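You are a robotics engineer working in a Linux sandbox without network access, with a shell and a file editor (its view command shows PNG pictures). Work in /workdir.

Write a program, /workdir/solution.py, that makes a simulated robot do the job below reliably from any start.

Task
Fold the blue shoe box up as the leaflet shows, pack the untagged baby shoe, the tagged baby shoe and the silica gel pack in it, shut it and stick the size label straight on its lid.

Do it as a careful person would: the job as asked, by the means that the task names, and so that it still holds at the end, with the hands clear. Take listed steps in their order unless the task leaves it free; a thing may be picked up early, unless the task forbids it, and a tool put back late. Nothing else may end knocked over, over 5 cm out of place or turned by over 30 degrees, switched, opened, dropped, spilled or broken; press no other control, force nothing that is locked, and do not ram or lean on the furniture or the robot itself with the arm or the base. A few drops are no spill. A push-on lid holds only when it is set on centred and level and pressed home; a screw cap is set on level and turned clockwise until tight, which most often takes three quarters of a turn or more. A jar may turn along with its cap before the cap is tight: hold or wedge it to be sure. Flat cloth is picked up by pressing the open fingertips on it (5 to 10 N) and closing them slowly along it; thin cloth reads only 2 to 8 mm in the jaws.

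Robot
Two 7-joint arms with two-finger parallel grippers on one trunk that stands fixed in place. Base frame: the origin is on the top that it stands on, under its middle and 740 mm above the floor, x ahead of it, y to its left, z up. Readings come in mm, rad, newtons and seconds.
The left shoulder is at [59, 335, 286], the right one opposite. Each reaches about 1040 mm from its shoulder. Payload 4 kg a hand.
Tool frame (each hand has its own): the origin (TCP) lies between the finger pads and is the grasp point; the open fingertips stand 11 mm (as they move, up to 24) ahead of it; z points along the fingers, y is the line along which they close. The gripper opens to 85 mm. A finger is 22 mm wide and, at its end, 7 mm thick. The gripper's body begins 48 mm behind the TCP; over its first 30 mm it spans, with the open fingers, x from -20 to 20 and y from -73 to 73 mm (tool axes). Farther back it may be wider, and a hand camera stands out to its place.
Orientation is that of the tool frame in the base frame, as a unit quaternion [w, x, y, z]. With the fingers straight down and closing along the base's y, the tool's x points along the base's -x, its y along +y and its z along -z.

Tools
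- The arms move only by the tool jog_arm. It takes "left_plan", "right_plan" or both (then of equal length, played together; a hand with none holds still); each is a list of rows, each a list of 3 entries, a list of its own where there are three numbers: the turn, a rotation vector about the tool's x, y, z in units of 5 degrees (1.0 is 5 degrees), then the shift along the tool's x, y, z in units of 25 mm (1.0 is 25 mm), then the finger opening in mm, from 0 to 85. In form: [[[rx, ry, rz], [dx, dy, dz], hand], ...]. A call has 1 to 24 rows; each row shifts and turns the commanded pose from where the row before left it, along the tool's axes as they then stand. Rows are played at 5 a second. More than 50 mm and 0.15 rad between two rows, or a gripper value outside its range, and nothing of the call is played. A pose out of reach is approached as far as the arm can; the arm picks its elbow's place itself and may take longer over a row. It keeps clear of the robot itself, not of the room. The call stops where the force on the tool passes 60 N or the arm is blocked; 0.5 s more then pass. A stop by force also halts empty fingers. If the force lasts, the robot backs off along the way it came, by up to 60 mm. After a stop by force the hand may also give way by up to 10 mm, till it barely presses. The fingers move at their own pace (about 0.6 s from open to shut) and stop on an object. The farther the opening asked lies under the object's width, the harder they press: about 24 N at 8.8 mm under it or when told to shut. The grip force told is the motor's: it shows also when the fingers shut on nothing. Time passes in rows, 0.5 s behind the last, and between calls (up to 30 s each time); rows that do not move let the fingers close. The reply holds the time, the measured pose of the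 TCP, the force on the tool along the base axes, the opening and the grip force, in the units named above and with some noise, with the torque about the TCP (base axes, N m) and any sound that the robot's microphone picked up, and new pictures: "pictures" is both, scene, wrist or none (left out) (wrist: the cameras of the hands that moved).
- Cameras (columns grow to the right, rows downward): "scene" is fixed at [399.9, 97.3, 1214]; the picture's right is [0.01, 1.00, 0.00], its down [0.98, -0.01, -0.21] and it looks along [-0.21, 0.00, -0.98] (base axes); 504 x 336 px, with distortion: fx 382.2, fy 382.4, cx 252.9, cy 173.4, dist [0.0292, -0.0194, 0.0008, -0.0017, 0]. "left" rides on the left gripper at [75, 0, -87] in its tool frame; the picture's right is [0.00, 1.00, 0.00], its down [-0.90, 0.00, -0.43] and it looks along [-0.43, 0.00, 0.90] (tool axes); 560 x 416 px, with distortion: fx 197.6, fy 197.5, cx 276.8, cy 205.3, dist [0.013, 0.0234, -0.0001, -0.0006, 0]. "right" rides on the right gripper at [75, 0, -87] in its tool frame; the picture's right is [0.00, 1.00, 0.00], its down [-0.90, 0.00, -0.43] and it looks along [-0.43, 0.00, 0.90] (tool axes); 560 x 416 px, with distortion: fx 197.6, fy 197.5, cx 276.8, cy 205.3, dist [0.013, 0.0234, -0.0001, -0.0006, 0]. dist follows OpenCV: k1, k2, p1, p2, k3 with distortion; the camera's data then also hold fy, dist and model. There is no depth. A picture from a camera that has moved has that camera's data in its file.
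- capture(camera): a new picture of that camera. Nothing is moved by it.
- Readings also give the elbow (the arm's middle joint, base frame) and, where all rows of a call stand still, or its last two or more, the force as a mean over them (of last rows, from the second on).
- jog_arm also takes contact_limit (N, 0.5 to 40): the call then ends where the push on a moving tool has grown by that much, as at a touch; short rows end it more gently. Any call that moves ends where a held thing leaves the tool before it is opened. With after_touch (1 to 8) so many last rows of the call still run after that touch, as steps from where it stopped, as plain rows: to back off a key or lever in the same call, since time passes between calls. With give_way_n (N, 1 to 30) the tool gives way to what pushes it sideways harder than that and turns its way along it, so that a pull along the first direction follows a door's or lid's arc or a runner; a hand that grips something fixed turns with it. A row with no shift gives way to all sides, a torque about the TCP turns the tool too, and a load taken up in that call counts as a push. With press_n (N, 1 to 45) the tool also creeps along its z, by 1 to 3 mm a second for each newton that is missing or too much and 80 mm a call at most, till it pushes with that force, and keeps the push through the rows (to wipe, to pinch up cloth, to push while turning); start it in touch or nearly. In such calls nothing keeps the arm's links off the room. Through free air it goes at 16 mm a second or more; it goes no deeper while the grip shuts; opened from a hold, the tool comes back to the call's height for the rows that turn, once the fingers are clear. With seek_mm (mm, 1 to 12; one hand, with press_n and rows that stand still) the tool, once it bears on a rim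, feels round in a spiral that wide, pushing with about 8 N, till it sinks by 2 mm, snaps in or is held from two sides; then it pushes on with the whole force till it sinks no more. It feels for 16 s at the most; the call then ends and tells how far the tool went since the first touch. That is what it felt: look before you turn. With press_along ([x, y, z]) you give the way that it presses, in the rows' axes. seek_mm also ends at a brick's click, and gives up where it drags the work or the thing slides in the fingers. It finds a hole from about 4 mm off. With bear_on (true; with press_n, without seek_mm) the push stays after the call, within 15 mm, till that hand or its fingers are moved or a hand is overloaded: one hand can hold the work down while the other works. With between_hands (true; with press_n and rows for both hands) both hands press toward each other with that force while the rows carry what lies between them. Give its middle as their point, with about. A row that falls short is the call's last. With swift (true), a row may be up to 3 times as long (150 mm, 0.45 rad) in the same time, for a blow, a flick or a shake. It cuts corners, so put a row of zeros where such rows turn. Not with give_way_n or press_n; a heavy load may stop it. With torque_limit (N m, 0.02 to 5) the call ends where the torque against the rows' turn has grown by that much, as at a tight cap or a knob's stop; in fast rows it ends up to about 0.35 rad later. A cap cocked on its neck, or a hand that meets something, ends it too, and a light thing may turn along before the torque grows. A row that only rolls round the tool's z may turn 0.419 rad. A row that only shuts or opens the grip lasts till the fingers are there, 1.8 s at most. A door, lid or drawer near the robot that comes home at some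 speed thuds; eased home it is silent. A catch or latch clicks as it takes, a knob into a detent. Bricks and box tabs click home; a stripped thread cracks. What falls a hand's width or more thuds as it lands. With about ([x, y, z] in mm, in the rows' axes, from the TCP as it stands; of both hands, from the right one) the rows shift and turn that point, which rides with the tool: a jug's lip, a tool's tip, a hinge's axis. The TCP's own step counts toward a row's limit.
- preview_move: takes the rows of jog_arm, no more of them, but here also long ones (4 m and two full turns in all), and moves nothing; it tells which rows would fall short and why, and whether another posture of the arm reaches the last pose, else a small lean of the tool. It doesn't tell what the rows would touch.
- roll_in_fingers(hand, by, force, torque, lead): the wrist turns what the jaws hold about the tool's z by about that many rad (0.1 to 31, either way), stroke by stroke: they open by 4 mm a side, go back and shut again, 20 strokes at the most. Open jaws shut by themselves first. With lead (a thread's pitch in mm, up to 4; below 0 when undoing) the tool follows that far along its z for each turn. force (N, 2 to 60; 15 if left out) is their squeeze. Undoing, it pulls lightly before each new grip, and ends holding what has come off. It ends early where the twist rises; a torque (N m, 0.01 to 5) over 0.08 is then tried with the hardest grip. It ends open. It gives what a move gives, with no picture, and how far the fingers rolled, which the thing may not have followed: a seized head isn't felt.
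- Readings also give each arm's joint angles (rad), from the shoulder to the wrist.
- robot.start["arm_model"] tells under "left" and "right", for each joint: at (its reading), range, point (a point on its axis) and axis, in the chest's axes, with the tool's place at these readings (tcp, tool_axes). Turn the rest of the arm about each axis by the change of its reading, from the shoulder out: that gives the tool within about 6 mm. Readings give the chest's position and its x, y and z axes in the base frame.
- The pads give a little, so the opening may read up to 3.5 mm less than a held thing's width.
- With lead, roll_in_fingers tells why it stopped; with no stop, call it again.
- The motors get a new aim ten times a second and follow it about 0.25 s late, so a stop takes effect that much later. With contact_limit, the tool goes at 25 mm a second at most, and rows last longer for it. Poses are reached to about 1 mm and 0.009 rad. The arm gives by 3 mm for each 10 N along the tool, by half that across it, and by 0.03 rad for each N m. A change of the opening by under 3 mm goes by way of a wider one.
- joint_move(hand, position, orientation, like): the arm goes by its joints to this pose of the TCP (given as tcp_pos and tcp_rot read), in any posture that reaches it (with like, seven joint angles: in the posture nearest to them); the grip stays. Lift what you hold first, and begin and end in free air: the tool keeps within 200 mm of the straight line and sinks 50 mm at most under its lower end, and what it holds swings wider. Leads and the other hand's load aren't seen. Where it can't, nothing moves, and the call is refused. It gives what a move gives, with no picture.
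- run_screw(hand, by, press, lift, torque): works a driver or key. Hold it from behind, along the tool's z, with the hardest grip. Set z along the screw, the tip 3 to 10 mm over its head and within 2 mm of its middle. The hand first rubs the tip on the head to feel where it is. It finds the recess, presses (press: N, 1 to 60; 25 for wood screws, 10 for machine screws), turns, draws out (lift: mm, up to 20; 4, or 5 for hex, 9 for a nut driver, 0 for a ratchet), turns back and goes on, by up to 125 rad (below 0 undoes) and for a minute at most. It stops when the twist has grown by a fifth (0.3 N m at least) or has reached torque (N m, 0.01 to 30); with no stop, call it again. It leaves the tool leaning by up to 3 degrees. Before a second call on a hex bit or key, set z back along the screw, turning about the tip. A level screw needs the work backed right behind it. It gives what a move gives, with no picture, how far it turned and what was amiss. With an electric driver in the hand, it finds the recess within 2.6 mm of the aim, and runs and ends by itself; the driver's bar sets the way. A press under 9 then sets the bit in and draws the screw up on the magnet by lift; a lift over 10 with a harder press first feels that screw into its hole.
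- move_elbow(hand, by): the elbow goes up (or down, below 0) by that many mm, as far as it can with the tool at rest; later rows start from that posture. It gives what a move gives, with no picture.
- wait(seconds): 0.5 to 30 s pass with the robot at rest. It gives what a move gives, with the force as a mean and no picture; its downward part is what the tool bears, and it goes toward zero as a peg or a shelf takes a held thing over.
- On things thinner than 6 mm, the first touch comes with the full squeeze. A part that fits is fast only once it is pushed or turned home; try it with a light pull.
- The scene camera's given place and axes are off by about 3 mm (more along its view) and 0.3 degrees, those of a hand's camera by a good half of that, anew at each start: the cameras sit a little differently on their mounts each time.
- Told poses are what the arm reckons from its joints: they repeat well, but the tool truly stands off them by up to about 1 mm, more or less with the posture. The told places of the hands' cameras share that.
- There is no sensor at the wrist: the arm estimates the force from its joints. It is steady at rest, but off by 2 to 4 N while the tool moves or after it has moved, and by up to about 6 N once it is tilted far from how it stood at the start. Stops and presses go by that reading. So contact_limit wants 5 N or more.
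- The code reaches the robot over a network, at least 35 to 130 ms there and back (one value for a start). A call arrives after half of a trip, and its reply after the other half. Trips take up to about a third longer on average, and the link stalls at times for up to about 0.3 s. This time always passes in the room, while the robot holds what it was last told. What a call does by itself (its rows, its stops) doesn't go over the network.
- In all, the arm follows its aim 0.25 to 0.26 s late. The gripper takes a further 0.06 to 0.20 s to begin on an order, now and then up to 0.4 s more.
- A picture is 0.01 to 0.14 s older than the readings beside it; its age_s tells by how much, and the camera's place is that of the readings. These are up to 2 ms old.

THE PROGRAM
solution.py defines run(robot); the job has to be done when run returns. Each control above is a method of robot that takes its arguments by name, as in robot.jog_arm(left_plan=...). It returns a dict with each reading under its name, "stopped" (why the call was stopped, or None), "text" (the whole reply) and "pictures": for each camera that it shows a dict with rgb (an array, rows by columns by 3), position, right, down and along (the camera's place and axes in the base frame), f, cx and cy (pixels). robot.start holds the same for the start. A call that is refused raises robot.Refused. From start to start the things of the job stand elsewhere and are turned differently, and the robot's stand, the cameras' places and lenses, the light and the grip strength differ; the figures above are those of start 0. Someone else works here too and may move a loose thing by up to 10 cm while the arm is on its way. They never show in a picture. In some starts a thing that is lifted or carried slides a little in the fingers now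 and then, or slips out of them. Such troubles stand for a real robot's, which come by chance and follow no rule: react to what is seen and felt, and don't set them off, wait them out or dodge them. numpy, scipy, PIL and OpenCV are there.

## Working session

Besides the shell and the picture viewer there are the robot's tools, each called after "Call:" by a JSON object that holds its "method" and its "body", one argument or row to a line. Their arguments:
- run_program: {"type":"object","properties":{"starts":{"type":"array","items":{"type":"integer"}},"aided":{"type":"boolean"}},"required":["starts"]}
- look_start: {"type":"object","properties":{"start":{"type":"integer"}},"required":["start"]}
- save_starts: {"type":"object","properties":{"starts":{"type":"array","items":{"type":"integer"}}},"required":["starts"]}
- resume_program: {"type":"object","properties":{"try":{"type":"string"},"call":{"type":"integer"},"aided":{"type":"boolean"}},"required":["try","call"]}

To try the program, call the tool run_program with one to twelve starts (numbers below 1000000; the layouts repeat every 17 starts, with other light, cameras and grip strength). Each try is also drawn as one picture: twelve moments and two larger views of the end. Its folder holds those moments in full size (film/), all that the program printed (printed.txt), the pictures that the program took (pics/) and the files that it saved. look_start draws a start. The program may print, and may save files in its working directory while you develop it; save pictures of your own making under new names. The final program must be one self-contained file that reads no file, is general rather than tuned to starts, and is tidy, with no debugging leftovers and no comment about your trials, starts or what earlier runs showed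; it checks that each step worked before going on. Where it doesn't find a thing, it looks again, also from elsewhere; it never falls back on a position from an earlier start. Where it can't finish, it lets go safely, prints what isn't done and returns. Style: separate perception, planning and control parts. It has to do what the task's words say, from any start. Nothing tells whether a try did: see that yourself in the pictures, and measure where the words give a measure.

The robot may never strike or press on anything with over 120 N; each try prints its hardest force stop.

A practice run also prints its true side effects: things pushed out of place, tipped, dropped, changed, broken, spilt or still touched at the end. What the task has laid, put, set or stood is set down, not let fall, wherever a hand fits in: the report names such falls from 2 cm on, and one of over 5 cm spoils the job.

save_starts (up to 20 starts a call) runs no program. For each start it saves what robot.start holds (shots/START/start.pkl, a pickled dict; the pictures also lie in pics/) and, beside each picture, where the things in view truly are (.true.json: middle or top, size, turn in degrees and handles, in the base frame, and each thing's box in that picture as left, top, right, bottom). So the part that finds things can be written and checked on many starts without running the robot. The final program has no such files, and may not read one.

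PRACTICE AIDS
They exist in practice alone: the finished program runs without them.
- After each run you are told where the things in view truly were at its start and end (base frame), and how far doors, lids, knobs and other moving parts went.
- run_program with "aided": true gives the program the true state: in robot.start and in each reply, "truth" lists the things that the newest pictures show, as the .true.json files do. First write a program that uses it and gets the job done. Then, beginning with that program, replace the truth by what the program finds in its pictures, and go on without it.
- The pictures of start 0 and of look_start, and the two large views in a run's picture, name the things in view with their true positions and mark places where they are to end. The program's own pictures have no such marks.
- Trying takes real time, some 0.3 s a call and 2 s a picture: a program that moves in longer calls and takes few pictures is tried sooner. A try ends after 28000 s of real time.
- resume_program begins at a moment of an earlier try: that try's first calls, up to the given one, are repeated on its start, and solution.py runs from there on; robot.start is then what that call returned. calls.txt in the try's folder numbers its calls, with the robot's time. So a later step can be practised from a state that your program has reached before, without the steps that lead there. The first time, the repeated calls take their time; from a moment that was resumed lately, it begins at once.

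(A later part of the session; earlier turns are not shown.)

```bash
cd /workdir; cat p/e_job*
```

```text
# ======================================================================================
# The job
# ======================================================================================

def with_retries(step, cell, *arguments, free=HANDS, tries=3):
    """Do a step; when it goes wrong, take the free hands back and begin it again."""
    for left in reversed(range(tries)):
        try:
            return step(cell, *arguments)
        except Trouble:
            if not left:
                raise
            cell.let_go(free)


def expect_fold(angles, crease, least, what):
    if angles[crease] < least:
        raise Trouble(f'{what} did not stay folded')


def push_blank(cell, path):
    """Press on the flat blank with both hands and slide them along the path. The blank follows most of the way."""
    arms, presses = cell.arms, pushers([cell.box] + path, cell.room())
    cell.travel({hand: cell.box.way(press['start'][0]) for hand, press in presses.items()})
    arms.move(cell.box, {hand: press['press'] for hand, press in presses.items()})
    arms.move(BASE, {hand: [frame.way(press['press'][-1]) for frame in path] + [path[-1].way(way) for way in press['leave']]
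                     for hand, press in presses.items()})
    cell.box = cell.box.toward(path[-1], 0.75)
    cell.look_at_box(slack=20)


def place_blank(cell):
    """Slide the flat blank to where both arms can fold it. Tells which side is to be folded first."""
    stretch, path = choose_place([first_stretch(side) for side in (1, -1)], cell.box, {}, cell.room())
    goal = path[-1] if path else cell.box
    for _ in range(12):
        if cell.box.distance(goal) < 10:
            return stretch.side
        push_blank(cell, slide_path(cell.box, goal, box_cloud([{}]), cell.room())[1][:6])
    raise Trouble('the flat box could not be slid into reach')


def fold_front_wall(cell, side):
    crew = Crew(cell, side, front_wall_script())
    crew.approach(crew.script.edge.above(), crew.script.hold['start'][0])
    angles = cell.look_at_box({'front': range(0, 91, 10)})
    crew.hold('press')
    if angles['front'] < 15:
        crew.lift_edge()
    cell.look_at_box({'front': range(0, 91, 10)})
    crew.work('fold')
    cell.arms.wait(12)
    crew.work('leave')
    crew.hold('leave')
    expect_fold(cell.look_at_box({'front': range(30, 111, 10)}), 'front', 72, 'the front wall')


def fold_back_wall(cell, side):
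    """Raise the back wall by its ear on this side, and keep hold of the ear."""
    crew, ear = Crew(cell, side, back_wall_script()), ('back ear', side)
    crew.approach(crew.script.edge.above(), crew.script.hold['start'][0])
    angles = cell.look_at_box({ear: range(0, 61, 10)})
    crew.hold('press')
    if angles[ear] < 15:
        crew.lift_edge()
    crew.work('pinch')
    crew.expect_card("the back wall's ear")
    crew.work('raise')
    crew.expect_card("the back wall's ear")
    crew.work('bear')
    crew.hold('leave')
    cell.folds.update({'back': 88, ear: 55})


def fold_ears(cell, side):
    front, back = ('front ear', side), ('back ear', side)
    crew = Crew(cell, side, ears_script(back_ear_out=cell.folds.get(back, 0) < 40))
    crew.approach(crew.script.work['start'][0])
    cell.look_at_box()
    crew.work('back')
    cell.folds[back] = 85
    cell.look_at_box({back: range(0, 121, 10)})
    crew.work('front')
    cell.folds[front] = 55
    cell.look_at_box({front: range(0, 91, 10)})
    crew.work('squeeze', 'leave')
    cell.folds[front] = 80
    crew.approach(side_wall_script().edge.above())
    angles = cell.look_at_box({front: range(0, 121, 10), back: range(0, 121, 10)})
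    for ear in (front, back):
        expect_fold(angles, ear, 50, 'an ear')


def raise_side_wall(cell, side):
    crew, outer, inner = Crew(cell, side, side_wall_script()), ('outer', side), ('inner', side)
    crew.approach(crew.script.edge.above())
    crew.lift_edge()
    crew.work('pinch')
    crew.expect_card('the side panel')
    crew.work('raise', 'let go')
    cell.folds.update({outer: 50, ('top', side): 30, inner: 30})
    expect_fold(cell.look_at_box({outer: range(0, 91, 10), inner: range(0, 91, 10)}), outer, 25, 'the side panel')


def latch_side_wall(cell, side):
    """Roll the inner wall in over the ears and press the wall down until its tabs click into the floor."""
    crew, arms = Crew(cell, side, side_wall_script()), cell.arms
    clicks = arms.clicks
    for runs in (('tip in', 'straddle', 'roll'), ('flatten',)):
        crew.work(*runs)
        if norm(arms.force(crew.worker)) > 28:
            raise Trouble('the inner wall jammed')
    crew.move(latch_press(13.5, 16))
    for width in (9, 8.2, 9.7, 8.6, 10.3, 7.6) * 2:
        if arms.clicks > clicks:
            crew.move(latch_press(10.5, 11))
            cell.folds.update(side_folded(side))
            return
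        crew.move(latch_press(width, 11))
    raise Trouble('the tabs of a side wall did not click home')


def fold_side(cell, side):
    worker = [hand_on(cell.box, side)]
    for step in (fold_ears, raise_side_wall):
        with_retries(step, cell, side, free=worker)
    latch_side_wall(cell, side)


def slide_box(cell, side, stretches):
    """Slide the box by the finished wall that the hand on this side holds. Tells the stretch chosen."""
    stretch, path = choose_place(stretches, cell.box, cell.folds, cell.room())
    if path:
        hand, held = hand_on(cell.box, side), on_side(side, wall_grip(58, 0, 0))
        cell.travel({other(hand): lookout(other(hand), PARKED)})
        cell.arms.move(BASE, {hand: [frame.way(held) for frame in path]})
        cell.box = path[-1]
    return stretch


def change_hold(cell, side):
    """The hand that folded this side takes the wall, and the other hand lets go of its ear."""
    crew, ear = Crew(cell, -side, back_wall_script()), ('back ear', -side)
    wall_hand = Crew(cell, side, None)
    wall_hand.move([wall_grip(40, 14, rows=2), wall_grip(58, 14, 0, rows=2), wall_grip(58, 0, 0, rows=3)])
    wall_hand.expect_card('the side wall', limits=(7.5, 12))
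    crew.work('leave')
    cell.folds.update({**WALLS_UP, ear: 55})
    cell.look_at_box({ear: range(20, 91, 10)})
    slide_box(cell, side, [second_stretch(-side)])
    wall_hand.move([wall_grip(55, 0, 0, rows=2)])


def finish_folding(cell, side):
    """The hands let go of the box after the one on this side has slid it. Tells which side shuts the lid."""
    cell.folds.update(OPEN_BOX)
    crew = Crew(cell, side, None)
    Crew(cell, -side, None).move([wall_grip(36, 14, rows=2), wall_grip(60, 14, rows=2), wall_grip(60, 30, rows=2), wall_grip(140, 30)])
    crew.move([wall_grip(58, 0, 0, rows=2)])
    cell.look_at_box()
    stretch = slide_box(cell, side, [last_stretch(each) for each in (1, -1)])
    crew.move([wall_grip(58, 30, 0, rows=3), wall_grip(140, 30, 0)])
    cell.view_box()
    cell.look_at_box()
    return stretch.side


def come_to(cell, name, plan_for):
    """Bring a hand over a thing, as planned for the place where it is then seen to be. Returns the plan."""
    for _ in range(4):
        before = cell.things[name]
        plan = plan_for(before)
        cell.travel_alone(plan.hand, before.way(plan.above()._replace(width=85)))
        if not cell.recognise(name, cell.eyes.view(plan.hand), before):
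            cell.search(name)
        if before.distance(cell.things[name]) < 20:
            cell.travel_alone(plan.hand, cell.things[name].way(plan.above()))
            return plan
    raise Trouble(f'the {name} did not keep still')


def pack(cell, name, toes, row):
    arms = cell.arms
    grasp = come_to(cell, name, lambda frame: choose_grasp(name, frame, toes, row, cell.box, cell.around(name)))
    hand = grasp.hand
    arms.move(cell.things[name], {hand: [*grasp.take(), grasp.shut.shifted((0, 0, 30), step=15)]}, carrying=True)
    expect_held(arms, name, grasp)
    cell.loads[hand] = load_spheres(name, grasp.shut)
    solids = cell.around(name) + TABLE_TOP + arm_solids(other(hand), arms.told[other(hand)])
    arms.play({hand: carry(hand, arms.told[hand], arms.roll(hand), cell.box.way(grasp.over_slot(105)), cell.box, solids,
                           cell.loads[hand])}, carrying=True)
    expect_held(arms, name, grasp)
    cell.look_at_box(cameras=[hand, 'scene'], slack=1)
    arms.move(cell.box, {hand: [grasp.over_slot(88, step=15)]}, carrying=True)
    arms.move(cell.box, {hand: [grasp.over_slot(4, step=12)]}, touch=10, carrying=True)
    level = arms.measured(hand).p[2] - grasp.shut.p[2]
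    arms.move(cell.box, {hand: grasp.leave(level)})
    del cell.things[name], cell.loads[hand]
    cell.packed[name] = grasp.slot


def expect_held(arms, name, grasp):
    width = arms.width(grasp.hand)
    if not (grasp.shut.width + 2 < width < grasp.shut.width + 10 if name == GEL else 4 < width < 14):
        raise Slipped(f'the {name} is not in the fingers')


def fold_flap(cell, side):
    crew = Crew(cell, side, flap_script())
    crew.approach(crew.script.work['start'][0], crew.script.hold['start'][0])
    cell.look_at_box()
    crew.hold('pinch')
    crew.work('pinch')
    crew.expect_card("the lid's flap")
    crew.work('fold', 'leave')
    crew.hold('leave')
    cell.folds['flap'] = 55


def shut_lid(cell, side):
    """Both hands fold the wings and lower the lid; the hand on this side then tucks in the flap."""
    arms, script = cell.arms, wing_script()
    wings = [Crew(cell, each, script) for each in (side, -side)]

    def both(*names):
        arms.move(cell.box, {crew.worker: [on_side(crew.side, way) for name in names for way in script.work[name]] for crew in wings})

    cell.travel({crew.worker: cell.box.way(on_side(crew.side, script.work['start'][0])) for crew in wings})
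    cell.look_at_box({'flap': range(0, 91, 10)})
    both('pinch')
    for crew in wings:
        crew.expect_card('a wing of the lid')
    both('fold', 'lower')
    wings[0].work('leave')
    lid = Crew(cell, side, lid_script())
    lid.work('start', 'take')
    wings[1].work('leave', 'away')
    lid.work('fold', 'lower', 'push', 'leave')
    cell.folds.update(SHUT_BOX)
    cell.packed.clear()
    cell.look_at_box()
    lid.work('press')
    cell.view_box()
    expect_fold(cell.look_at_box({'lid': range(40, 96, 5)}), 'lid', 87, 'the lid')


def peel_label(cell):
    """Take the label by its free edge and pull it off the feeder, gently enough to leave the feeder standing."""
    arms = cell.arms
    hold = come_to(cell, LABEL, lambda frame: choose_label_hold(frame, cell.box, cell.around(LABEL))[0])
    hand, frame = hold.hand, cell.things[LABEL]
    arms.wait(0.5)
    at_rest, z, hardest = arms.force(hand)[2], 92, 0
    arms.move(frame, {hand: [*hold.take(), hold.peeled(z)]})
    for _ in range(120):
        arms.wait(1)
        pull = at_rest - arms.force(hand)[2]
        hardest = max(hardest, pull)
        if pull < 6.5:
            z += min(6, (8 - pull) / 2)
            arms.move(frame, {hand: [hold.peeled(z)]}, carrying=True)
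        if z > 150 or z > 125 and hardest < 3.5:
            break
    if hardest < 3.5 or z <= 150:
        raise Trouble('the label did not come off the feeder')
    arms.move(frame, {hand: [hold.lower_finger(-20, 185)]}, carrying=True)
    cell.loads[hand] = hold.load()
    return hold


def stick_label(cell, taken):
    arms, hand, presser = cell.arms, taken.hand, other(taken.hand)
    _, hold, place = choose_label_hold(cell.things[LABEL], cell.box, cell.around(LABEL), taken)
    for _ in range(3):
        frame = cell.box.frame(place)
        dabbing = choose_dabbing(hold, frame, cell.around())
        cell.travel({presser: lookout(presser, PARKED)})
        cell.travel({hand: frame.way(hold.over_lid())})
        cell.travel({presser: frame.way(dabbing.above()._replace(width=85))})
        cell.look_at_box(cameras=[presser, 'scene'])
        if frame.distance(cell.box.frame(place)) < 15:
            break
    slip = cell.look_at_label(hand, frame, hold)
    frame = cell.box.frame(place)
    held = frame.frame(slip.inverse())
    arms.move(held, {hand: [hold.over_lid()._replace(rows=2), *hold.lay()]})
    del cell.loads[hand]
    arms.move(frame, {presser: [dabbing.above()._replace(rows=3), *dabbing.pin()]})
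    arms.move(held, {hand: hold.leave()})
    cell.travel({hand: lookout(hand, PARKED)})
    arms.move(frame, {presser: dabbing.dabs()})
    cell.view_box()
    cell.look_at_box()
    found = fit(cell.eyes.views(HANDS), lid_label_model(LID_TOP), cell.box.frame(place), slack=10)
    if found.quality < 0.5 or abs(wrap(found.frame.yaw - frame.yaw)) > 8:
        raise Trouble('the label is not seen to lie straight on the lid')


class Job:
    """The steps in their order."""

    def __init__(self, robot):
        self.robot, self.cell = robot, Cell(robot)
        self.side = self.lid_side = self.toes = self.rows = None

    def steps(self):
        return [('find the things', self.find), ('put the blank in reach', self.place),
                ('fold up the front and back walls', self.long_walls), ('fold the first side wall', self.first_side),
                ('fold the second side wall', self.second_side), ('set the box ready for packing', self.make_ready),
                *((f'pack the {name}', lambda name=name: self.pack(name)) for name in (UNTAGGED, TAGGED, GEL)),
                ('shut the box', self.shut), ('stick the label on', self.label)]

    def find(self):
        self.cell.survey(self.robot.start['pictures'])

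    def place(self):
        self.side = with_retries(place_blank, self.cell)

    def long_walls(self):
        with_retries(fold_front_wall, self.cell, self.side)
        with_retries(fold_back_wall, self.cell, -self.side)

    def first_side(self):
        fold_side(self.cell, self.side)

    def second_side(self):
        change_hold(self.cell, self.side)
        fold_side(self.cell, -self.side)

    def make_ready(self):
        self.lid_side = finish_folding(self.cell, self.side)
        self.toes, self.rows = choose_packing(self.cell.things, self.cell.box, self.cell.around)

    def pack(self, name):
        with_retries(pack, self.cell, name, self.toes, self.rows[name], tries=5)

    def shut(self):
        with_retries(fold_flap, self.cell, -self.lid_side)
        shut_lid(self.cell, self.lid_side)

    def label(self):
        stick_label(self.cell, with_retries(peel_label, self.cell))
        self.cell.travel({hand: lookout(hand, PARKED) for hand in HANDS})


def run(robot):
    job = Job(robot)
    steps = job.steps()
    for number, (_, step) in enumerate(steps):
        try:
            step()
        except (Trouble, robot.Refused) as trouble:
            job.cell.let_go()
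            print(f'Stopped: {trouble}. Not done: {"; ".join(name for name, _ in steps[number:])}.')
            return
    print('The box is folded, packed, shut and labelled.')
```

```bash
cd /workdir; cat dev/addon.py; cat rp.py; cat ed.py; ls runs | tail -15; ls runs/060* 
```

```text
# ---------------- development only ----------------
import pickle, time, traceback, base64, zlib
np.set_printoptions(precision=1, suppress=True, linewidth=220)
class D:
    log=None; T={}; seen=[]; n=0; pics=0; looks=[]; cell=None; t=0
def LOG(*a): print(*a, file=D.log, flush=True)
TN={UNTAGGED:'untagged baby shoe',TAGGED:'tagged baby shoe',GEL:'silica gel pack',LABEL:'size label'}
TF=lambda t:Frame(t['centre'][0],t['centre'][1],t['yaw'])
def ERR(F,T,per=360): return vec(*T.local(F.origin)[:2],(F.yaw-T.yaw+per/2)%per-per/2)
def AB(k): return k if isinstance(k,str) else ('r' if k[1]>0 else 'l')+''.join(w[0] for w in k[0].split())
def true_angles():
    a={}
    for k in D.seen:
        t=D.T[k]
        if 'now' in t and k.startswith('blue shoe box '):
            w=k[14:].split(); s={'left':-1,'right':1}.get(w[0]); r=' '.join(w[1:] if s else w)
            name={'outer wall':'outer','inner wall':'inner','wall top':'top','front wall':'front','back wall':'back'}.get(r,r)
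            name='wing' if 'wing' in name or 'dust' in name or (s and 'flap' in name) else 'flap' if 'flap' in name else name
            a[(name,s) if s else name]=t['now']
    return a
class Proxy:
    def __init__(s,r): s.r=r; s.start=r.start; s.Refused=r.Refused; s.note(r.start)
    def note(s,r):
        if r.get('truth'):
            D.seen=list({*(D.seen if s.__dict__.get('last')=='capture' else []),*(t['name'] for t in r['truth'])})
            for t in r['truth']: D.T[t['name']]=t
    def __getattr__(s,name):
        def call(**k):
            D.n+=1; r=getattr(s.r,name)(**k); s.note(r); s.last=name; D.t=r.get('time_s',D.t)
            if name=='capture': D.pics+=1
            extra=[l for l in r['text'].split('\n') if not l.startswith(('left_','right_','chest','time_s','left joints','right joints','stops so far'))]
            if extra and name!='capture': LOG('   !',D.n,extra)
            return r
        return call
def wrapm(cls,name):
    def deco(f):
        old=getattr(cls,name); setattr(cls,name,lambda self,*a,**k:f(old,self,*a,**k))
    return deco
@wrapm(Arms,'play')
def _(old,s,paths,*a,**k):
    who=[f for f in traceback.extract_stack() if f.name not in ('_','<lambda>','play','move','work','hold','_move','_travel','travel','approach','travel_alone','both')][-1]
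    trav=any(f.name=='travel' for f in traceback.extract_stack())
    for h,path in paths.items():
        m=reach_margin(h,*stacked(path)); r=np.abs(arm_posture(h,*stacked(path))[2])
        if m.min()<-3 or r.max()>172: LOG('  TIGHT',who.name,'travel'*trav,h,'reach %.0f at %d/%d'%(m.min(),m.argmin(),len(m)),path[m.argmin()].p.round(),vec(*arm_posture(h,path[m.argmin()].p,path[m.argmin()].R)).round(),'roll %.0f at %d'%(r.max(),r.argmax()))
    try: return old(s,paths,*a,**k)
    finally:
        B=spin(D.cell.box.yaw if D.cell.box else 0)
        LOG(' %d t%.0f %s%s %d'%(D.n,D.t,who.name,'>' if trav else '',max(map(len,paths.values()))),*['%s %s'%(h[0],s.told[h].p.round()) +' r%.0f'%s.roll(h) if trav else '%s e%s F%s w%.1f r%.0f'%(h[0],s.lag(h)@B,(s.force(h)@B).round(),s.width(h),s.roll(h)) for h in paths])
@wrapm(Eyes,'view')
def _(old,s,camera,picture=None):
    v=old(s,camera,picture); c=D.cell
    D.looks.append(dict(camera=camera,index=D.pics if picture is None else 0,call=D.n,cover=[np.float32(p) for p in robot_shape(s.arms,camera)],cast=s.casts.get(camera,0),mounts=dict(s.mounts),
        box=c.box and tuple(c.box),folds=dict(c.folds),things={k:tuple(f) for k,f in c.things.items()},packed={k:tuple(f) for k,f in c.packed.items()},truth=copy.deepcopy(D.T),angles=true_angles(),way=tuple(s.arms.measured(camera,s.arms.width(camera))) if camera in HANDS else None))
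    return v
_fit=fit
def fit(*a,**k):
    D.fit=_fit(*a,**k); return D.fit
@wrapm(Cell,'look_at_box')
def _(old,s,doubts={},cameras=HANDS,**kw):
    before=s.box; t=time.process_time(); first=len(D.looks); prior=dict(s.folds)
    try: d=old(s,doubts,cameras,**kw)
    except Trouble:
        if not ASSIST: raise
        d={**{k:0 for k in CREASE_PLAY},**s.folds}; LOG('  LOST')
    D.looks[first].update(doubts=doubts,count=len(D.looks)-first,prior=prior)
    T=D.T.get('blue shoe box'); A=true_angles(); e=ERR(s.box,TF(T)) if T else vec(0,0,0)
    LOG('  LOOK#%d %s moved%s err%s%s q%.2f n%d %.1fs'%(first,who(),ERR(s.box,before),e,'' if 'blue shoe box' in D.seen else '(old)',D.fit.quality,D.fit.support,time.process_time()-t),
        *['%s%s=%.0f/%s'%(AB(k),'?'*(k in doubts),v,'%.0f'%A[k] if k in A else '-') for k,v in d.items() if k in doubts or abs(v)>8 or abs(A.get(k,0))>8], 'tilt%s'%T['tilt'] if T and T['tilt'] else '')
    if ASSIST and T:
        if 'blue shoe box' in D.seen and (norm(e[:2])>3 or abs(e[2])>2): s.box=TF(T); LOG('  ASSIST frame')
        for k in doubts:
            if k in A and abs(A[k]-d[k])>12: d[k]=s.folds[k]=A[k]; LOG('  ASSIST',AB(k))
    return d
def who(): return [f for f in traceback.extract_stack() if f.name not in ('_','<lambda>','who')][-1].name
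@wrapm(Cell,'recognise')
def _(old,s,name,views,near):
    ok=old(s,name,views,near); T=D.T.get(TN[name])
    LOG('  SEE#%d'%(len(D.looks)-1),name,ok,ok and (vec(*s.things[name]),T and ERR(s.things[name],TF(T),180 if name==GEL else 360)),T and (T['centre'],T['yaw'],T['tilt']))
    return ok
@wrapm(Cell,'look_at_label')
def _(old,s,hand,frame,hold):
    try: r=old(s,hand,frame,hold)
    except Slipped: LOG('  HELD LABEL lost'); raise
    T=D.T.get('size label'); LOG('  HELD#%d'%(len(D.looks)-2),vec(*r),'q%.2f n%d'%(D.fit.quality,D.fit.support),D.fit.details['slope'],T and (ERR(TF(T),frame),T['centre'],T['tilt'])); return r
@wrapm(Cell,'let_go')
def _(old,s,*a):
    import sys; LOG('  TROUBLE',repr(sys.exc_info()[1]),[f.name for f in traceback.extract_tb(sys.exc_info()[2])][1:])
    s.eyes.views((*HANDS,'scene')); LOG('  state#%d'%(len(D.looks)-3),{AB(k):round(v) for k,v in true_angles().items() if abs(v)>4})
    if not RETRY: raise KeyboardInterrupt
    return old(s,*a)
def logged(name):
    old=globals()[name]
    def f(*a,**k):
        t=time.process_time(); r=old(*a,**k); LOG('  PLAN',name,FMT[name](r),'%.0fs'%(time.process_time()-t)); return r
    globals()[name]=f
FMT={'choose_place':lambda r:(r[0].side,r[1] and vec(*r[1][-1])),'choose_packing':str,'choose_label_hold':str,'pushers':lambda r:[(h,p['press'][-1].p) for h,p in r.items()]}
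for _n in FMT: logged(_n)
def state(job):
    c=job.cell
    return dict(n=D.n,told={h:tuple(w) for h,w in c.arms.told.items()},casts=c.eyes.casts,mounts=c.eyes.mounts,box=c.box and tuple(c.box),folds=c.folds,things={k:tuple(f) for k,f in c.things.items()},packed={k:tuple(f) for k,f in c.packed.items()},
        table=c.table and (c.table.edges,[np.uint8(np.minimum(g,250)) for g in c.table.gaps]),job={k:v for k,v in job.__dict__.items() if k not in('robot','cell')},T=D.T)
def restore(job,d):
    c=job.cell; D.n=d['n']; D.T=d['T']; c.arms.told={h:Way(*w) for h,w in d['told'].items()}; c.eyes.casts.update(d['casts']); c.eyes.mounts.update(d['mounts'])
    c.box=d['box'] and Frame(*d['box']); c.folds=d['folds']; c.things={k:Frame(*f) for k,f in d['things'].items()}; job.__dict__.update(d['job']); c.packed={k:Frame(*f) for k,f in d['packed'].items()}
    if d['table']: c.table=TableMap.__new__(TableMap); c.table.edges=d['table'][0]; c.table.gaps=[g*1. for g in d['table'][1]]
def run(robot):
    D.log=open('log.txt','w'); robot=Proxy(robot); job=Job(robot); D.cell=job.cell; steps=job.steps()
    if STATE: restore(job,pickle.loads(zlib.decompress(base64.b64decode(STATE))))
    try:
        for i,(name,step) in list(enumerate(steps))[FIRST:LAST+1]:
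            open('state%d.z'%i,'wb').write(zlib.compress(pickle.dumps(state(job)))); LOG('== %d %s call %d t%.0f'%(i,name,D.n,D.t))
            try: step()
            except (Trouble,robot.Refused) as e:
                print('stopped in',i,name,repr(e)); job.cell.let_go(); return
            T=D.T.get('blue shoe box')
            if T and i==0: LOG('  blank',ERR(job.cell.box,TF(T)),vec(*job.cell.eyes.casts.values())*100)
            if T and i>5: LOG('  INBOX',*['%s %s z%s tilt%s'%(n[:5],ERR(TF(D.T[t]),TF(T)),D.T[t]['foot_top_z'],D.T[t]['tilt']) for n,t in TN.items() if t in D.T and norm(ERR(TF(D.T[t]),TF(T))[:2])<150])
        open('state%d.z'%(LAST+1),'wb').write(zlib.compress(pickle.dumps(state(job)))); LOG('== END call %d t%.0f'%(D.n,D.t)); print('end')
    except KeyboardInterrupt: print('stopped',i,name)
    except Exception: LOG(traceback.format_exc()); print('crash',i,traceback.format_exc()[-300:])
    finally: open('looks.z','wb').write(zlib.compress(pickle.dumps(D.looks)))
from ptest import *
import zlib,functools
exec(open('/workdir/p/d2_cell.py').read())
@functools.lru_cache(8)
def looks(run): return pickle.loads(zlib.decompress(open(f'/workdir/runs/{run}/looks.z','rb').read()))
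def getview(run,i,final=False):
    L=looks(run); d=L[i]; files=sorted(glob.glob(f'/workdir/runs/{run}/pics/*.png'),key=lambda f:int(os.path.basename(f).split('_')[0])); n0=sum('/000_' in f for f in files)
    f=f"/workdir/runs/{run}/pics/000_{d['camera']}.png" if d['index']==0 else files[n0+d['index']-1]
    assert f.endswith(d['camera']+'.png'),(f,d['camera'])
    c=tools.load(f); e=[x for x in L if x['camera']==d['camera']][-1] if final else d
    v=View(d['camera'],c,e['cast'],dict(e['mounts']),[p*1. for p in d['cover']]); v.d=d
    v.rgb=cv2.undistort(c['rgb'],np.array([[c['f'],0,c['cx']],[0,c['fy'],c['cy']],[0,0,1]]),c['dist']); return v
def cls(v,c):
    w=copy.copy(v); w.rgb=np.uint8(np.clip(v.colour[c]*100+128+40*np.sign(v.colour[c]),0,255))[...,None].repeat(3,2); return w
def err(F,T,per=360): return vec(*T.local(F.origin)[:2],(F.yaw-T.yaw+per/2)%per-per/2).round(1)
def label(im,t): cv2.putText(im,str(t),(5,18),0,.6,(255,255,0),2); return im
def show(run,ids,cols=3,z=1,cover=False): mosaic([label(draw(getview(run,i),z=z,cover=cover),i) for i in ids],cols)
import glob
def _f(f): return f if f.startswith('/') else '/workdir/'+f if '/' in f else glob.glob('/workdir/p/'+f+'*')[0]
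def sub(f,a,b,n=1):
    f=_f(f); s=open(f).read(); assert s.count(a)>=1,(f,a); assert n==0 or s.count(a)==1,(f,a,s.count(a)); open(f,'w').write(s.replace(a,b))
def between(f,a,b,new):
    f=_f(f); s=open(f).read(); i=s.index(a); j=s.index(b,i+1) if b else len(s); open(f,'w').write(s[:i]+new+s[j:])
059_start16
059_start8
059_start9
060_start19
060_start20
060_start21
060_start22
060_start23
060_start24
060_start25
060_start27
060_start28
060_start29
060_start30
060_start32
runs/060_start19:
calls.txt
film
film.png
log.txt
looks.z
pics
printed.txt
solution.py
state0.z
state1.z
state2.z
state3.z

runs/060_start20:
calls.txt
film
film.png
log.txt
looks.z
pics
printed.txt
solution.py
state0.z
state1.z
state10.z
state11.z
state2.z
state3.z
state4.z
state5.z
state6.z
state7.z
state8.z
state9.z

runs/060_start21:
calls.txt
film
film.png
log.txt
looks.z
pics
printed.txt
solution.py
state0.z
state1.z
state10.z
state11.z
state2.z
state3.z
state4.z
state5.z
state6.z
state7.z
state8.z
state9.z

runs/060_start22:
calls.txt
film
film.png
log.txt
looks.z
pics
printed.txt
solution.py
state0.z
state1.z
state2.z
state3.z

runs/060_start23:
calls.txt
film
film.png
log.txt
looks.z
pics
printed.txt
solution.py
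state0.z
state1.z
state2.z
state3.z
state4.z
state5.z
state6.z
state7.z
state8.z
state9.z

runs/060_start24:
calls.txt
film
film.png
log.txt
looks.z
pics
printed.txt
solution.py
state0.z
state1.z
state2.z
state3.z

runs/060_start25:
calls.txt
film
film.png
log.txt
looks.z
pics
printed.txt
solution.py
state0.z
state1.z
state10.z
state2.z
state3.z
state4.z
state5.z
state6.z
state7.z
state8.z
state9.z

runs/060_start27:
calls.txt
film
film.png
log.txt
looks.z
pics
printed.txt
solution.py
state0.z
state1.z
state2.z
state3.z

runs/060_start28:
calls.txt
film
film.png
log.txt
looks.z
pics
printed.txt
solution.py
state0.z
state1.z
state2.z
state3.z

runs/060_start29:
calls.txt
film
film.png
log.txt
looks.z
pics
printed.txt
solution.py
state0.z
state1.z
state10.z
state11.z
state2.z
state3.z
state4.z
state5.z
state6.z
state7.z
state8.z
state9.z

runs/060_start30:
calls.txt
film
film.png
log.txt
looks.z
pics
printed.txt
solution.py
state0.z
state1.z
state2.z
state3.z

runs/060_start32:
calls.txt
film
film.png
log.txt
looks.z
pics
printed.txt
solution.py
state0.z
state1.z
state10.z
state11.z
state2.z
state3.z
state4.z
state5.z
state6.z
state7.z
state8.z
state9.z
```

```bash
cd /workdir; for s in 19 22; do echo "#### $s"; grep -n -A60 "== 2" runs/060_start$s/log.txt | cut -c1-190 | tail -42; grep latch runs/060_start$s/log.txt | tail -14 | cut -c1-150; done
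```

```text
#### 19
50-  TIGHT fold_back_wall  left reach 102 at 1/21 [322.  -2.  34.] [357.   7. 152.] roll 175 at 5
51- 60 t141 fold_back_wall 21 l e[0.8 0.5 1.4] F[ 3. -1.  4.] w3.0 r-14
52- 61 t146 fold_back_wall 19 l e[1.2 0.7 4.5] F[6. 2. 4.] w3.4 r-111
53- 62 t147 fold_back_wall 3 l e[ 1.1  0.7 10.9] F[ 8.  4. 18.] w4.6 r-112
54- 63 t149 fold_back_wall 6 r e[-0.1 -1.   1.1] F[-1. -1. -1.] w0.0 r-15
55-== 3 fold the first side wall call 63 t149
56- 64 t151 fold_ears> 5 r [ 399. -369.  131.] r49
57-  LOOK#29 fold_ears moved[-0.7 -4.   1.5] err[0.6 0.1 0.3] q0.84 n338 0.5s front=85/- back=83/81 rfe=-8/-1 rbe=57/58 
58- 68 t158 fold_ears 30 r e[ 0.6 -1.2  0.9] F[-2.  0.  0.] w0.0 r30
59-  LOOK#31 fold_ears moved[ 0.9 -2.   0.6] err[ 1.4  0.1 -0. ] q0.88 n304 0.5s front=90/84 back=84/81 rbe=57/58 lbe?=80/- 
60- 72 t167 fold_ears 32 r e[-0.1 -0.9  0.1] F[-1. -0. -0.] w58.1 r-69
61-  LOOK#33 fold_ears moved[-1.4  0.6 -0.2] err[ 0.  -0.4  0.8] q0.90 n361 0.5s front=85/- back=82/81 rbe=57/58 lfe?=50/55 lbe=80/82 
62- 76 t174 fold_ears 28 r e[-0.5 -0.9  0.2] F[-2. -1.  0.] w54.0 r-74
63- 77 t178 fold_ears> 12 r [ 391. -408.  143.] r30
64-  LOOK#35 fold_ears moved[-0.8  0.2 -0.1] err[-0.8 -0.2  0.6] q0.94 n331 0.6s front=85/85 back=82/81 rbe=57/58 lfe?=79/- lbe?=80/- 
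65- 80 t179 raise_side_wall> 1 r [ 390. -408.  143.] r30
66- 81 t182 lift_edge 10 r e[-5.  -1.8  0.6] F[-11.   0.   2.] w56.2 r38
67- 82 t184 lift_edge 6 r e[-5.3 -2.1  0.7] F[-12.   0.   2.] w56.6 r36
68- 83 t186 lift_edge 8 r e[ 0.2 -1.2  0.3] F[-2. -0.  0.] w55.1 r54
69- 84 t190 raise_side_wall 17 r e[-0.9 -1.4  1. ] F[-1. -2.  0.] w2.7 r17
70- 85 t196 raise_side_wall 21 r e[-0.6 -1.6 -0.1] F[1. 0. 1.] w0.0 r41
71-  LOOK#37 raise_side_wall moved[ 1.1 -0.1 -0. ] err[-0.8  0.6  0.6] q0.95 n427 0.6s front=84/84 back=82/81 rbe=57/58 lfe=77/- lbe=80/- lo?=36/- lt=31/1 li?=3/31 
72- 89 t206 latch_side_wall 39 r e[-0.4 -1.3  1. ] F[-1. -1.  3.] w43.3 r8
73- 90 t208 latch_side_wall 7 r e[ 2.  -1.2  4. ] F[3. 2. 9.] w17.9 r1
74-   ! 91 ['stopped in row 12 (right hand): the held thing left the tool; the commanded pose is now the measured one']
75- 93 t213 latch_side_wall 12 r e[-0.5 -0.2 -2.3] F[-4. -2. -2.] w14.8 r2
76- 94 t217 latch_side_wall 13 r e[-1.4  0.3 -2.3] F[-5. -2. -3.] w9.9 r2
77- 95 t221 latch_side_wall 13 r e[-1.6 -0.1 -2.4] F[-4. -4. -0.] w9.5 r2
78-   ! 96 ['stopped in row 13 (right hand): the held thing left the tool; the commanded pose is now the measured one']
79- 98 t228 latch_side_wall 13 r e[-1.   0.8 -2. ] F[-2. -2. -4.] w10.6 r1
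80- 99 t231 latch_side_wall 13 r e[-1.6  0.3 -2. ] F[-3. -2. -0.] w9.5 r1
81-   ! 100 ['stopped in row 13 (right hand): the held thing left the tool; the commanded pose is now the measured one']
82- 102 t237 latch_side_wall 13 r e[-0.8  0.8 -2.4] F[-4. -0. -5.] w10.6 r1
83- 103 t242 latch_side_wall 13 r e[-1.3  0.4 -2.7] F[-4. -1. -2.] w9.5 r1
84- 104 t245 latch_side_wall 13 r e[-1.4  0.2 -1.2] F[-3. -1.  0.] w9.5 r1
85- 105 t249 latch_side_wall 13 r e[-1.7  0.  -1.3] F[-5. -3. -5.] w9.5 r1
86-   ! 106 ['stopped in row 13 (right hand): the held thing left the tool; the commanded pose is now the measured one']
87- 108 t255 latch_side_wall 13 r e[-1.2  0.7 -1.9] F[-3. -3. -4.] w9.9 r1
88-   ! 109 ['stopped in row 13 (right hand): the held thing left the tool; the commanded pose is now the measured one']
89- 111 t262 latch_side_wall 13 r e[-1.4  1.  -2.3] F[-4. -3. -4.] w9.5 r1
90-   ! 112 ['stopped in row 11 (right hand): the held thing left the tool; the commanded pose is now the measured one']
91- 114 t267 latch_side_wall 13 r e[-0.3  0.5 -2.7] F[-2. -3. -0.] w10.6 r0
 93 t213 latch_side_wall 12 r e[-0.5 -0.2 -2.3] F[-4. -2. -2.] w14.8 r2
 94 t217 latch_side_wall 13 r e[-1.4  0.3 -2.3] F[-5. -2. -3.] w9.9 r2
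 95 t221 latch_side_wall 13 r e[-1.6 -0.1 -2.4] F[-4. -4. -0.] w9.5 r2
 98 t228 latch_side_wall 13 r e[-1.   0.8 -2. ] F[-2. -2. -4.] w10.6 r1
 99 t231 latch_side_wall 13 r e[-1.6  0.3 -2. ] F[-3. -2. -0.] w9.5 r1
 102 t237 latch_side_wall 13 r e[-0.8  0.8 -2.4] F[-4. -0. -5.] w10.6 r1
 103 t242 latch_side_wall 13 r e[-1.3  0.4 -2.7] F[-4. -1. -2.] w9.5 r1
 104 t245 latch_side_wall 13 r e[-1.4  0.2 -1.2] F[-3. -1.  0.] w9.5 r1
 105 t249 latch_side_wall 13 r e[-1.7  0.  -1.3] F[-5. -3. -5.] w9.5 r1
 108 t255 latch_side_wall 13 r e[-1.2  0.7 -1.9] F[-3. -3. -4.] w9.9 r1
 111 t262 latch_side_wall 13 r e[-1.4  1.  -2.3] F[-4. -3. -4.] w9.5 r1
 114 t267 latch_side_wall 13 r e[-0.3  0.5 -2.7] F[-2. -3. -0.] w10.6 r0
 115 t271 latch_side_wall 13 r e[-0.9  0.6 -3.3] F[-4. -2. -4.] w9.1 r0
  TROUBLE Trouble('the tabs of a side wall did not click home') ['first_side', 'fold_side', 'latch_side_wall']
#### 22
46-  LOOK#37 fold_front_wall moved[0.9 1.7 0.7] err[-0.7 -0.9 -0.2] q0.89 n516 0.4s front?=87/87 rfe=2/-11 lfe=-12/-11 
47- 69 t153 fold_back_wall> 24 r [300.  61. 143.] r124
48- 70 t156 fold_back_wall> 12 l [333. 274. 133.] r65
49-  LOOK#39 fold_back_wall moved[-0.2 -0.2  0.1] err[-0.9 -1.1 -0.1] q0.90 n518 0.5s front=87/87 rfe=2/-11 lfe=-11/- lbe?=1/0 
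50- 73 t158 fold_back_wall 6 l e[ 0.8 -0.1  8.3] F[ 1.  1. 25.] w0.0 r73
51- 74 t161 lift_edge 10 r e[-4.9 -1.3  0.6] F[-9. -1.  6.] w56.4 r119
52- 75 t163 lift_edge 6 r e[-6.2  0.1 -2.5] F[-11.   1.   1.] w56.4 r119
53-  TIGHT lift_edge  right reach 143 at 6/7 [302.  55.  73.] [ 398.   18. -176.] roll 176 at 6
54- 76 t165 lift_edge 7 r e[-0.2 -0.8 -1. ] F[-2.  2.  0.] w55.2 r132
55-  TIGHT fold_back_wall  right reach 140 at 17/21 [297. 108.  53.] [395.   5.  18.] roll 178 at 4
56- 77 t172 fold_back_wall 21 r e[ 0.9 -0.4 -0.8] F[ 2. -2. -3.] w3.2 r16
57- 78 t176 fold_back_wall 19 r e[-0.4 -1.4  2.9] F[-3.  1.  6.] w4.0 r110
58- 79 t177 fold_back_wall 3 r e[-0.4 -1.9 11. ] F[-7.  3. 19.] w3.6 r111
59- 80 t179 fold_back_wall 6 l e[ 1.  -0.2 -0.3] F[-1. -1. -0.] w0.0 r64
60-== 3 fold the first side wall call 80 t179
61- 81 t181 fold_ears> 5 l [321. 437. 131.] r25
62-  LOOK#41 fold_ears moved[-1.4 -3.9 -0. ] err[-0.3 -0.3 -0.1] q0.80 n329 0.5s front=86/- back=84/- lfe=-12/-11 lbe=57/57 lw=-10/0 
63- 85 t189 fold_ears 30 l e[ 0.3 -0.5 -0.4] F[ 0. -3.  1.] w0.0 r38
64-  LOOK#43 fold_ears moved[-0.9 -2.1 -0.7] err[-2.  -1.2  0.2] q0.93 n290 0.7s front=86/86 back=86/83 rfe=-9/-11 rbe?=80/- lfe=-12/-11 lbe=57/57 
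65- 89 t197 fold_ears 32 l e[ 0.5 -0.9 -0.2] F[-2. -2. -1.] w58.0 r122
66-  LOOK#45 fold_ears moved[2.  2.8 0.9] err[ 0.6 -0.5  0.1] q0.92 n354 0.6s front=86/- back=83/84 rfe?=50/57 rbe=80/- lfe=0/-11 lbe=57/57 
67- 93 t205 fold_ears 28 l e[ 1.5  0.1 -0.1] F[-1. -3. -1.] w54.5 r126
68- 94 t208 fold_ears> 12 l [296. 469. 143.] r36
69-  LOOK#47 fold_ears moved[-0.2 -0.3 -0.1] err[-0.5 -0.6 -0. ] q0.95 n325 0.6s front=87/- back=84/84 rfe?=78/- rbe?=80/- lfe=0/-11 lbe=57/57 
70- 97 t209 raise_side_wall> 1 l [296. 469. 143.] r36
71- 98 t212 lift_edge 10 l e[ 6.6 -0.8  0.4] F[11. -1.  5.] w56.0 r57
72- 99 t214 lift_edge 6 l e[ 7.6 -1.1  0.3] F[13. -1.  2.] w56.0 r54
73- 100 t216 lift_edge 8 l e[ 1.5 -0.3 -0.6] F[-2. -2. -1.] w54.5 r29
74- 101 t221 raise_side_wall 17 l e[ 1.9 -0.6  0.1] F[-0. -2.  1.] w2.8 r63
75- 102 t227 raise_side_wall 21 l e[ 0.4 -0.8 -0.7] F[-2. -1. -0.] w0.0 r32
76-  LOOK#49 raise_side_wall moved[ 0.2 -0.1 -0.1] err[-0.3 -0.7 -0.1] q0.81 n357 0.6s front=82/86 back=84/84 rfe=78/- rbe=80/- ro?=37/- rt=30/1 ri?=2/29 lfe=-12/-11 lbe=57/57 
77- 106 t236 latch_side_wall 39 l e[ 0.4 -1.1  0.4] F[-2. -3.  2.] w42.4 r73
78- 107 t238 latch_side_wall 7 l e[-0.6 -0.7  1.8] F[-4.  0.  6.] w15.9 r80
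79-   ! 108 ['stopped in row 4 (left hand): the held thing left the tool; the commanded pose is now the measured one']
80- 110 t243 latch_side_wall 12 l e[ 0.5  0.2 -0.1] F[ 0. -3. -3.] w14.0 r85
81-   ! 111 ['heard: click, click', 'stopped in row 11 (left hand): the held thing left the tool; the commanded pose is now the measured one']
82-   ! 113 ['stopped in row 3 (left hand): the force on the tool passed its limit at 62 N (the readings are from after the stop); the commanded pose is now the measured one']
83- 114 t249 latch_side_wall 13 l e[-0.2 -0.1  0. ] F[-1. -2.  8.] w9.6 r88
84-  TROUBLE Trouble('a hand was blocked') ['first_side', 'fold_side', 'latch_side_wall', 'move', 'move', '<lambda>', '_', 'play']
85-  state#51 {'rfe': 90, 'lfe': -11, 'lbe': 56, 'ri': 94, 'rbe': 90, 'ro': 90, 'front': 85, 'rt': 86}
86- 118 t257 let_go 11 l e[ 0.5  1.  -1.8] F[-2. -0. -1.] w27.6 r66
87- 119 t263 let_go 11 r e[ 1.1 -0.8 -1.7] F[-1.  1. -1.] w21.6 r108
 106 t236 latch_side_wall 39 l e[ 0.4 -1.1  0.4] F[-2. -3.  2.] w42.4 r73
 107 t238 latch_side_wall 7 l e[-0.6 -0.7  1.8] F[-4.  0.  6.] w15.9 r80
 110 t243 latch_side_wall 12 l e[ 0.5  0.2 -0.1] F[ 0. -3. -3.] w14.0 r85
 114 t249 latch_side_wall 13 l e[-0.2 -0.1  0. ] F[-1. -2.  8.] w9.6 r88
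  TROUBLE Trouble('a hand was blocked') ['first_side', 'fold_side', 'latch_side_wall', 'move', 'move', '<lambda>', '_', 'play']
```

```bash
cd /workdir; for s in 23 29; do echo "#### $s"; grep -A60 "== 9" runs/060_start$s/log.txt | cut -c1-230 | head -36; done
```

```text
#### 23
== 9 shut the box call 180 t416
 181 t420 fold_flap> 16 r [178.   3. 321.] r-115 l [373. 216. 142.] r-8
  LOOK#64 fold_flap moved[-1.3  0.4  0. ] err[-0.1  1.  -0.3] q0.96 n473 0.5s front=89/89 back=81/- rfe=90/90 rbe=89/90 ro=89/90 rt=89/88 ri=90/92 lfe=90/- lbe=88/- lo=91/- lt=91/- li=90/- 
 184 t423 fold_flap 7 l e[-0.7 -1.   4.6] F[-2. -2. 14.] w34.4 r-11
 185 t427 fold_flap 8 r e[-0.  -0.5 -0.3] F[-1.  0.  2.] w2.9 r-63
 187 t435 fold_flap 32 r e[-0.4 -0.  -0.8] F[ 1.  3. -4.] w30.1 r-93
   ! 188 ['stopped in row 5 (left hand): the held thing left the tool; the commanded pose is now the measured one']
 189 t438 fold_flap 5 l e[ 0.   0.8 -0.7] F[-0. -2. -2.] w30.1 r-7
 190 t442 shut_lid> 13 l [243. 322. 235.] r49 r [176. -45. 235.] r-164
  LOOK#66 shut_lid moved[ 8.4  0.6 -0.7] err[ 1.2  1.3 -0. ] q0.96 n385 0.4s front=89/- back=85/- flap?=55/54 rfe=90/- rbe=89/90 ro=90/90 rt=90/86 ri=90/93 lfe=90/- lbe=87/90 lo=90/- lt=90/85 li=90/- 
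  TIGHT shut_lid  right reach 31 at 3/8 [186. -10. 171.] [ 286.   15. -174.] roll 174 at 3
 193 t446 shut_lid 8 l e[-0.2  1.  -0.1] F[-0. -2. -1.] w2.9 r30 r e[ 0.3  0.7 -0.6] F[-0. -1. -1.] w2.9 r-175
 194 t452 shut_lid 23 l e[ 0.4  0.1 -0.5] F[-1. -3. -4.] w2.9 r-12 r e[ 0.  -0.1  0.8] F[-3.  2. -2.] w3.2 r-50
  TIGHT shut_lid  left reach -12 at 3/7 [388. 210. 130.] [624. 113.   3.] roll 3 at 3
 195 t454 shut_lid 7 l e[ 0.2  0.1 -0.2] F[-2. -2. -3.] w20.0 r-17
 196 t459 shut_lid 20 l e[-0.  -0.4 -1.1] F[ 0. -0.  1.] w84.8 r153
 197 t462 shut_lid 11 r e[-0.4  0.3 -0.1] F[-1.  2. -4.] w84.8 r-52
   ! 198 ['stopped in row 12 (left hand): the held thing left the tool; the commanded pose is now the measured one']
   ! 199 ['stopped in row 6 (left hand): the held thing left the tool; the commanded pose is now the measured one']
 201 t474 shut_lid 44 l e[-0.2  0.1 -0.3] F[-0. -0. -1.] w85.1 r35
  LOOK#68 shut_lid moved[ 0.9 23.3  0.1] err[-0.2 -5.3  0.1] q0.61 n453 1.7s front=91/89 back=81/- lid=95/67 flap=87/38 rfe=90/- rbe=90/- rw=89/88 ro=93/- rt=90/86 ri=90/94 lfe=87/90 lbe=90/- lw=89/89 lo=89/- lt=93/84 li=92/- 
 205 t480 shut_lid 18 l e[-0.1  1.  -0.4] F[ 1. -2. -2.] w85.1 r35
 206 t482 view_box> 8 l [333. 288. 241.] r53 r [272. -26. 241.] r-69
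  LOOK#71 shut_lid moved[ 4.2 20.8 -0.7] err[  1.4 -18.7  -0.6] q0.67 n488 1.8s front=79/- back=72/- lid?=82/68 flap=86/50 rfe=88/- rbe=89/- rw=88/89 ro=83/90 rt=90/85 ri=90/95 lfe=90/90 lbe=85/- lw=89/89 lo=88/90 lt=90/84 li=90/9
  TROUBLE Trouble('the lid did not stay folded') ['shut', 'shut_lid', 'expect_fold']
  state#74 {'rw': 89, 'flap': 50, 'lid': 68, 'lw': 89, 'rt': 85, 'lfe': 90, 'li': 96, 'ri': 95, 'ro': 90, 'lo': 90, 'lt': 84}
 213 t491 let_go 11 l e[ 0.3  1.2 -0.5] F[-2. -1. -2.] w85.1 r52
 214 t497 let_go 10 r e[-0.5 -0.2  0.3] F[ 0.  0. -1.] w84.8 r-64
#### 29
== 9 shut the box call 175 t392
 176 t396 fold_flap> 16 r [177.   1. 321.] r-94 l [370. 217. 142.] r6
  LOOK#62 fold_flap moved[-0.7  0.  -0.7] err[-0.9  0.4 -0.3] q0.94 n410 0.4s front=92/90 back=81/- rfe=90/90 rbe=90/90 ro=89/90 rt=90/82 ri=90/97 lfe=90/- lbe=88/- lo=91/- lt=91/- li=90/- 
 179 t399 fold_flap 7 l e[-0.6  1.7 -1.2] F[-0.  0. -1.] w9.7 r6
 180 t403 fold_flap 8 r e[-0.6  0.3 -0.8] F[ 1. -2.  1.] w2.9 r-69
 182 t410 fold_flap 32 r e[-0.4  0.1 -1.8] F[-1. -3. -1.] w30.0 r-109
 183 t412 fold_flap 5 l e[-0.6  1.3 -0.1] F[-2. -0. -2.] w30.4 r6
 184 t416 shut_lid> 13 l [241. 322. 235.] r41 r [174. -44. 235.] r-143
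  LOOK#64 shut_lid moved[-1.3 -0.4  0.1] err[ 0.8  0.5 -0.2] q0.86 n221 0.4s front=90/- back=85/- flap?=53/55 rfe=90/- rbe=90/90 ro=89/- rt=90/81 ri=90/- lfe=90/- lbe=90/90 lo=90/90 lt=90/86 li=90/- 
 187 t420 shut_lid 8 l e[-0.7  0.8 -0.1] F[-2.  0. -1.] w2.9 r34 r e[ 0.2  0.  -1.8] F[ 1. -2.  1.] w2.9 r-175
 188 t425 shut_lid 23 l e[-0.  -0.2 -0.4] F[-2. -1.  3.] w2.9 r4 r e[-0.5 -0.6 -1.1] F[ 0. -3.  1.] w2.9 r-57
  TIGHT shut_lid  left reach -10 at 4/8 [385. 201. 130.] [623. 113.   4.] roll 4 at 4
 189 t428 shut_lid 8 l e[ 0.1  0.1 -0.5] F[-2.  0. -3.] w19.9 r-1
 190 t433 shut_lid 20 l e[-0.7 -0.6 -0.6] F[-2.  2. -0.] w85.1 r161
 191 t436 shut_lid 11 r e[-1.3 -0.3 -1.9] F[ 1. -0.  1.] w84.7 r-61
 193 t446 shut_lid 44 l e[-0.6 -0.6 -0.2] F[-0.  0. -3.] w85.1 r51
  LOOK#66 shut_lid moved[ 0.4 13.3  0. ] err[-0.3 -0.7 -0.2] q1.00 n534 0.5s front=88/90 back=88/- lid=93/94 flap=87/86 rfe=90/- rbe=90/- rw=89/89 ro=89/- rt=90/80 ri=90/- lfe=90/90 lbe=90/- lw=89/89 lo=90/- lt=89/85 li=90/- 
 196 t451 shut_lid 18 l e[-1.  -0.5  0.1] F[-1.  1. -2.] w85.1 r50
 197 t453 view_box> 8 l [338. 277. 241.] r57 r [282. -38. 241.] r-76
  LOOK#68 shut_lid moved[0. 0. 0.] err[ 0.8 -0.5 -0.1] q0.99 n600 0.4s front=89/- back=88/- lid?=94/95 flap=87/- rfe=86/- rbe=90/- rw=89/89 ro=90/90 rt=90/80 ri=90/100 lfe=90/90 lbe=87/90 lw=89/89 lo=92/90 lt=90/84 li=90/95 
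  INBOX untag [-25.5 -33.9 -91. ] z[3.0, 65.0] tilt0 tagge [-23.3  28.4 -88. ] z[3.0, 65.0] tilt0 silic [ 70.9  -4.8 -89. ] z[3.0, 28.0] tilt0
== 10 stick the label on call 199 t453
  PLAN choose_label_hold (LabelHold(hand='left', camera=0, tilt=45), LabelHold(hand='left', camera=0, tilt=45), Frame(x=np.float64(20.00000000000003), y=np.float64(2.842170943040401e-14), yaw=np.float64(0.0))) 0s
 200 t458 come_to> 15 l [398. 439. 163.] r90 r [ 330. -560.  330.] r-8
  SEE#70 size label True (array([299.9, 424.6,  97.1]), array([ 0.4, -0.9, -0.9])) ([299.0, 424.0, 75.0], 98.0, 0)
 202 t461 come_to> 1 l [395. 437. 163.] r90 r [ 330. -560.  330.] r-8
 204 t467 peel_label 22 l e[-1.9  3.3 -5.6] F[ -2.   5. -15.] w0.4 r92
 255 t548 peel_label 2 l e[-0.2 -0.2 -0.2] F[-1.  0. -1.] w0.4 r91
 257 t551 peel_label 2 l e[-0.6 -0.1 -0.4] F[-1.  0. -2.] w0.4 r91
 259 t553 peel_label 2 l e[-0.4  0.3  0.4] F[-2. -0. -2.] w0.4 r91
 261 t556 peel_label 2 l e[-0.7  0.4 -0.3] F[-1.  0. -3.] w0.4 r91
 263 t558 peel_label 2 l e[-0.4 -0.3 -0.2] F[-2. -0. -2.] w0.4 r91
 265 t561 peel_label 2 l e[-0.7 -0.1 -0.3] F[-2.  0. -1.] w0.4 r91
 267 t564 peel_label 2 l e[-0.6 -0.1  0.1] F[-2.  1. -2.] w0.4 r91
 269 t566 peel_label 2 l e[-0.5 -0.2 -0.1] F[-2.  0. -3.] w0.4 r91
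 271 t569 peel_label 2 l e[-0.7 -0.1 -0.1] F[-2.  0. -2.] w0.4 r91
```

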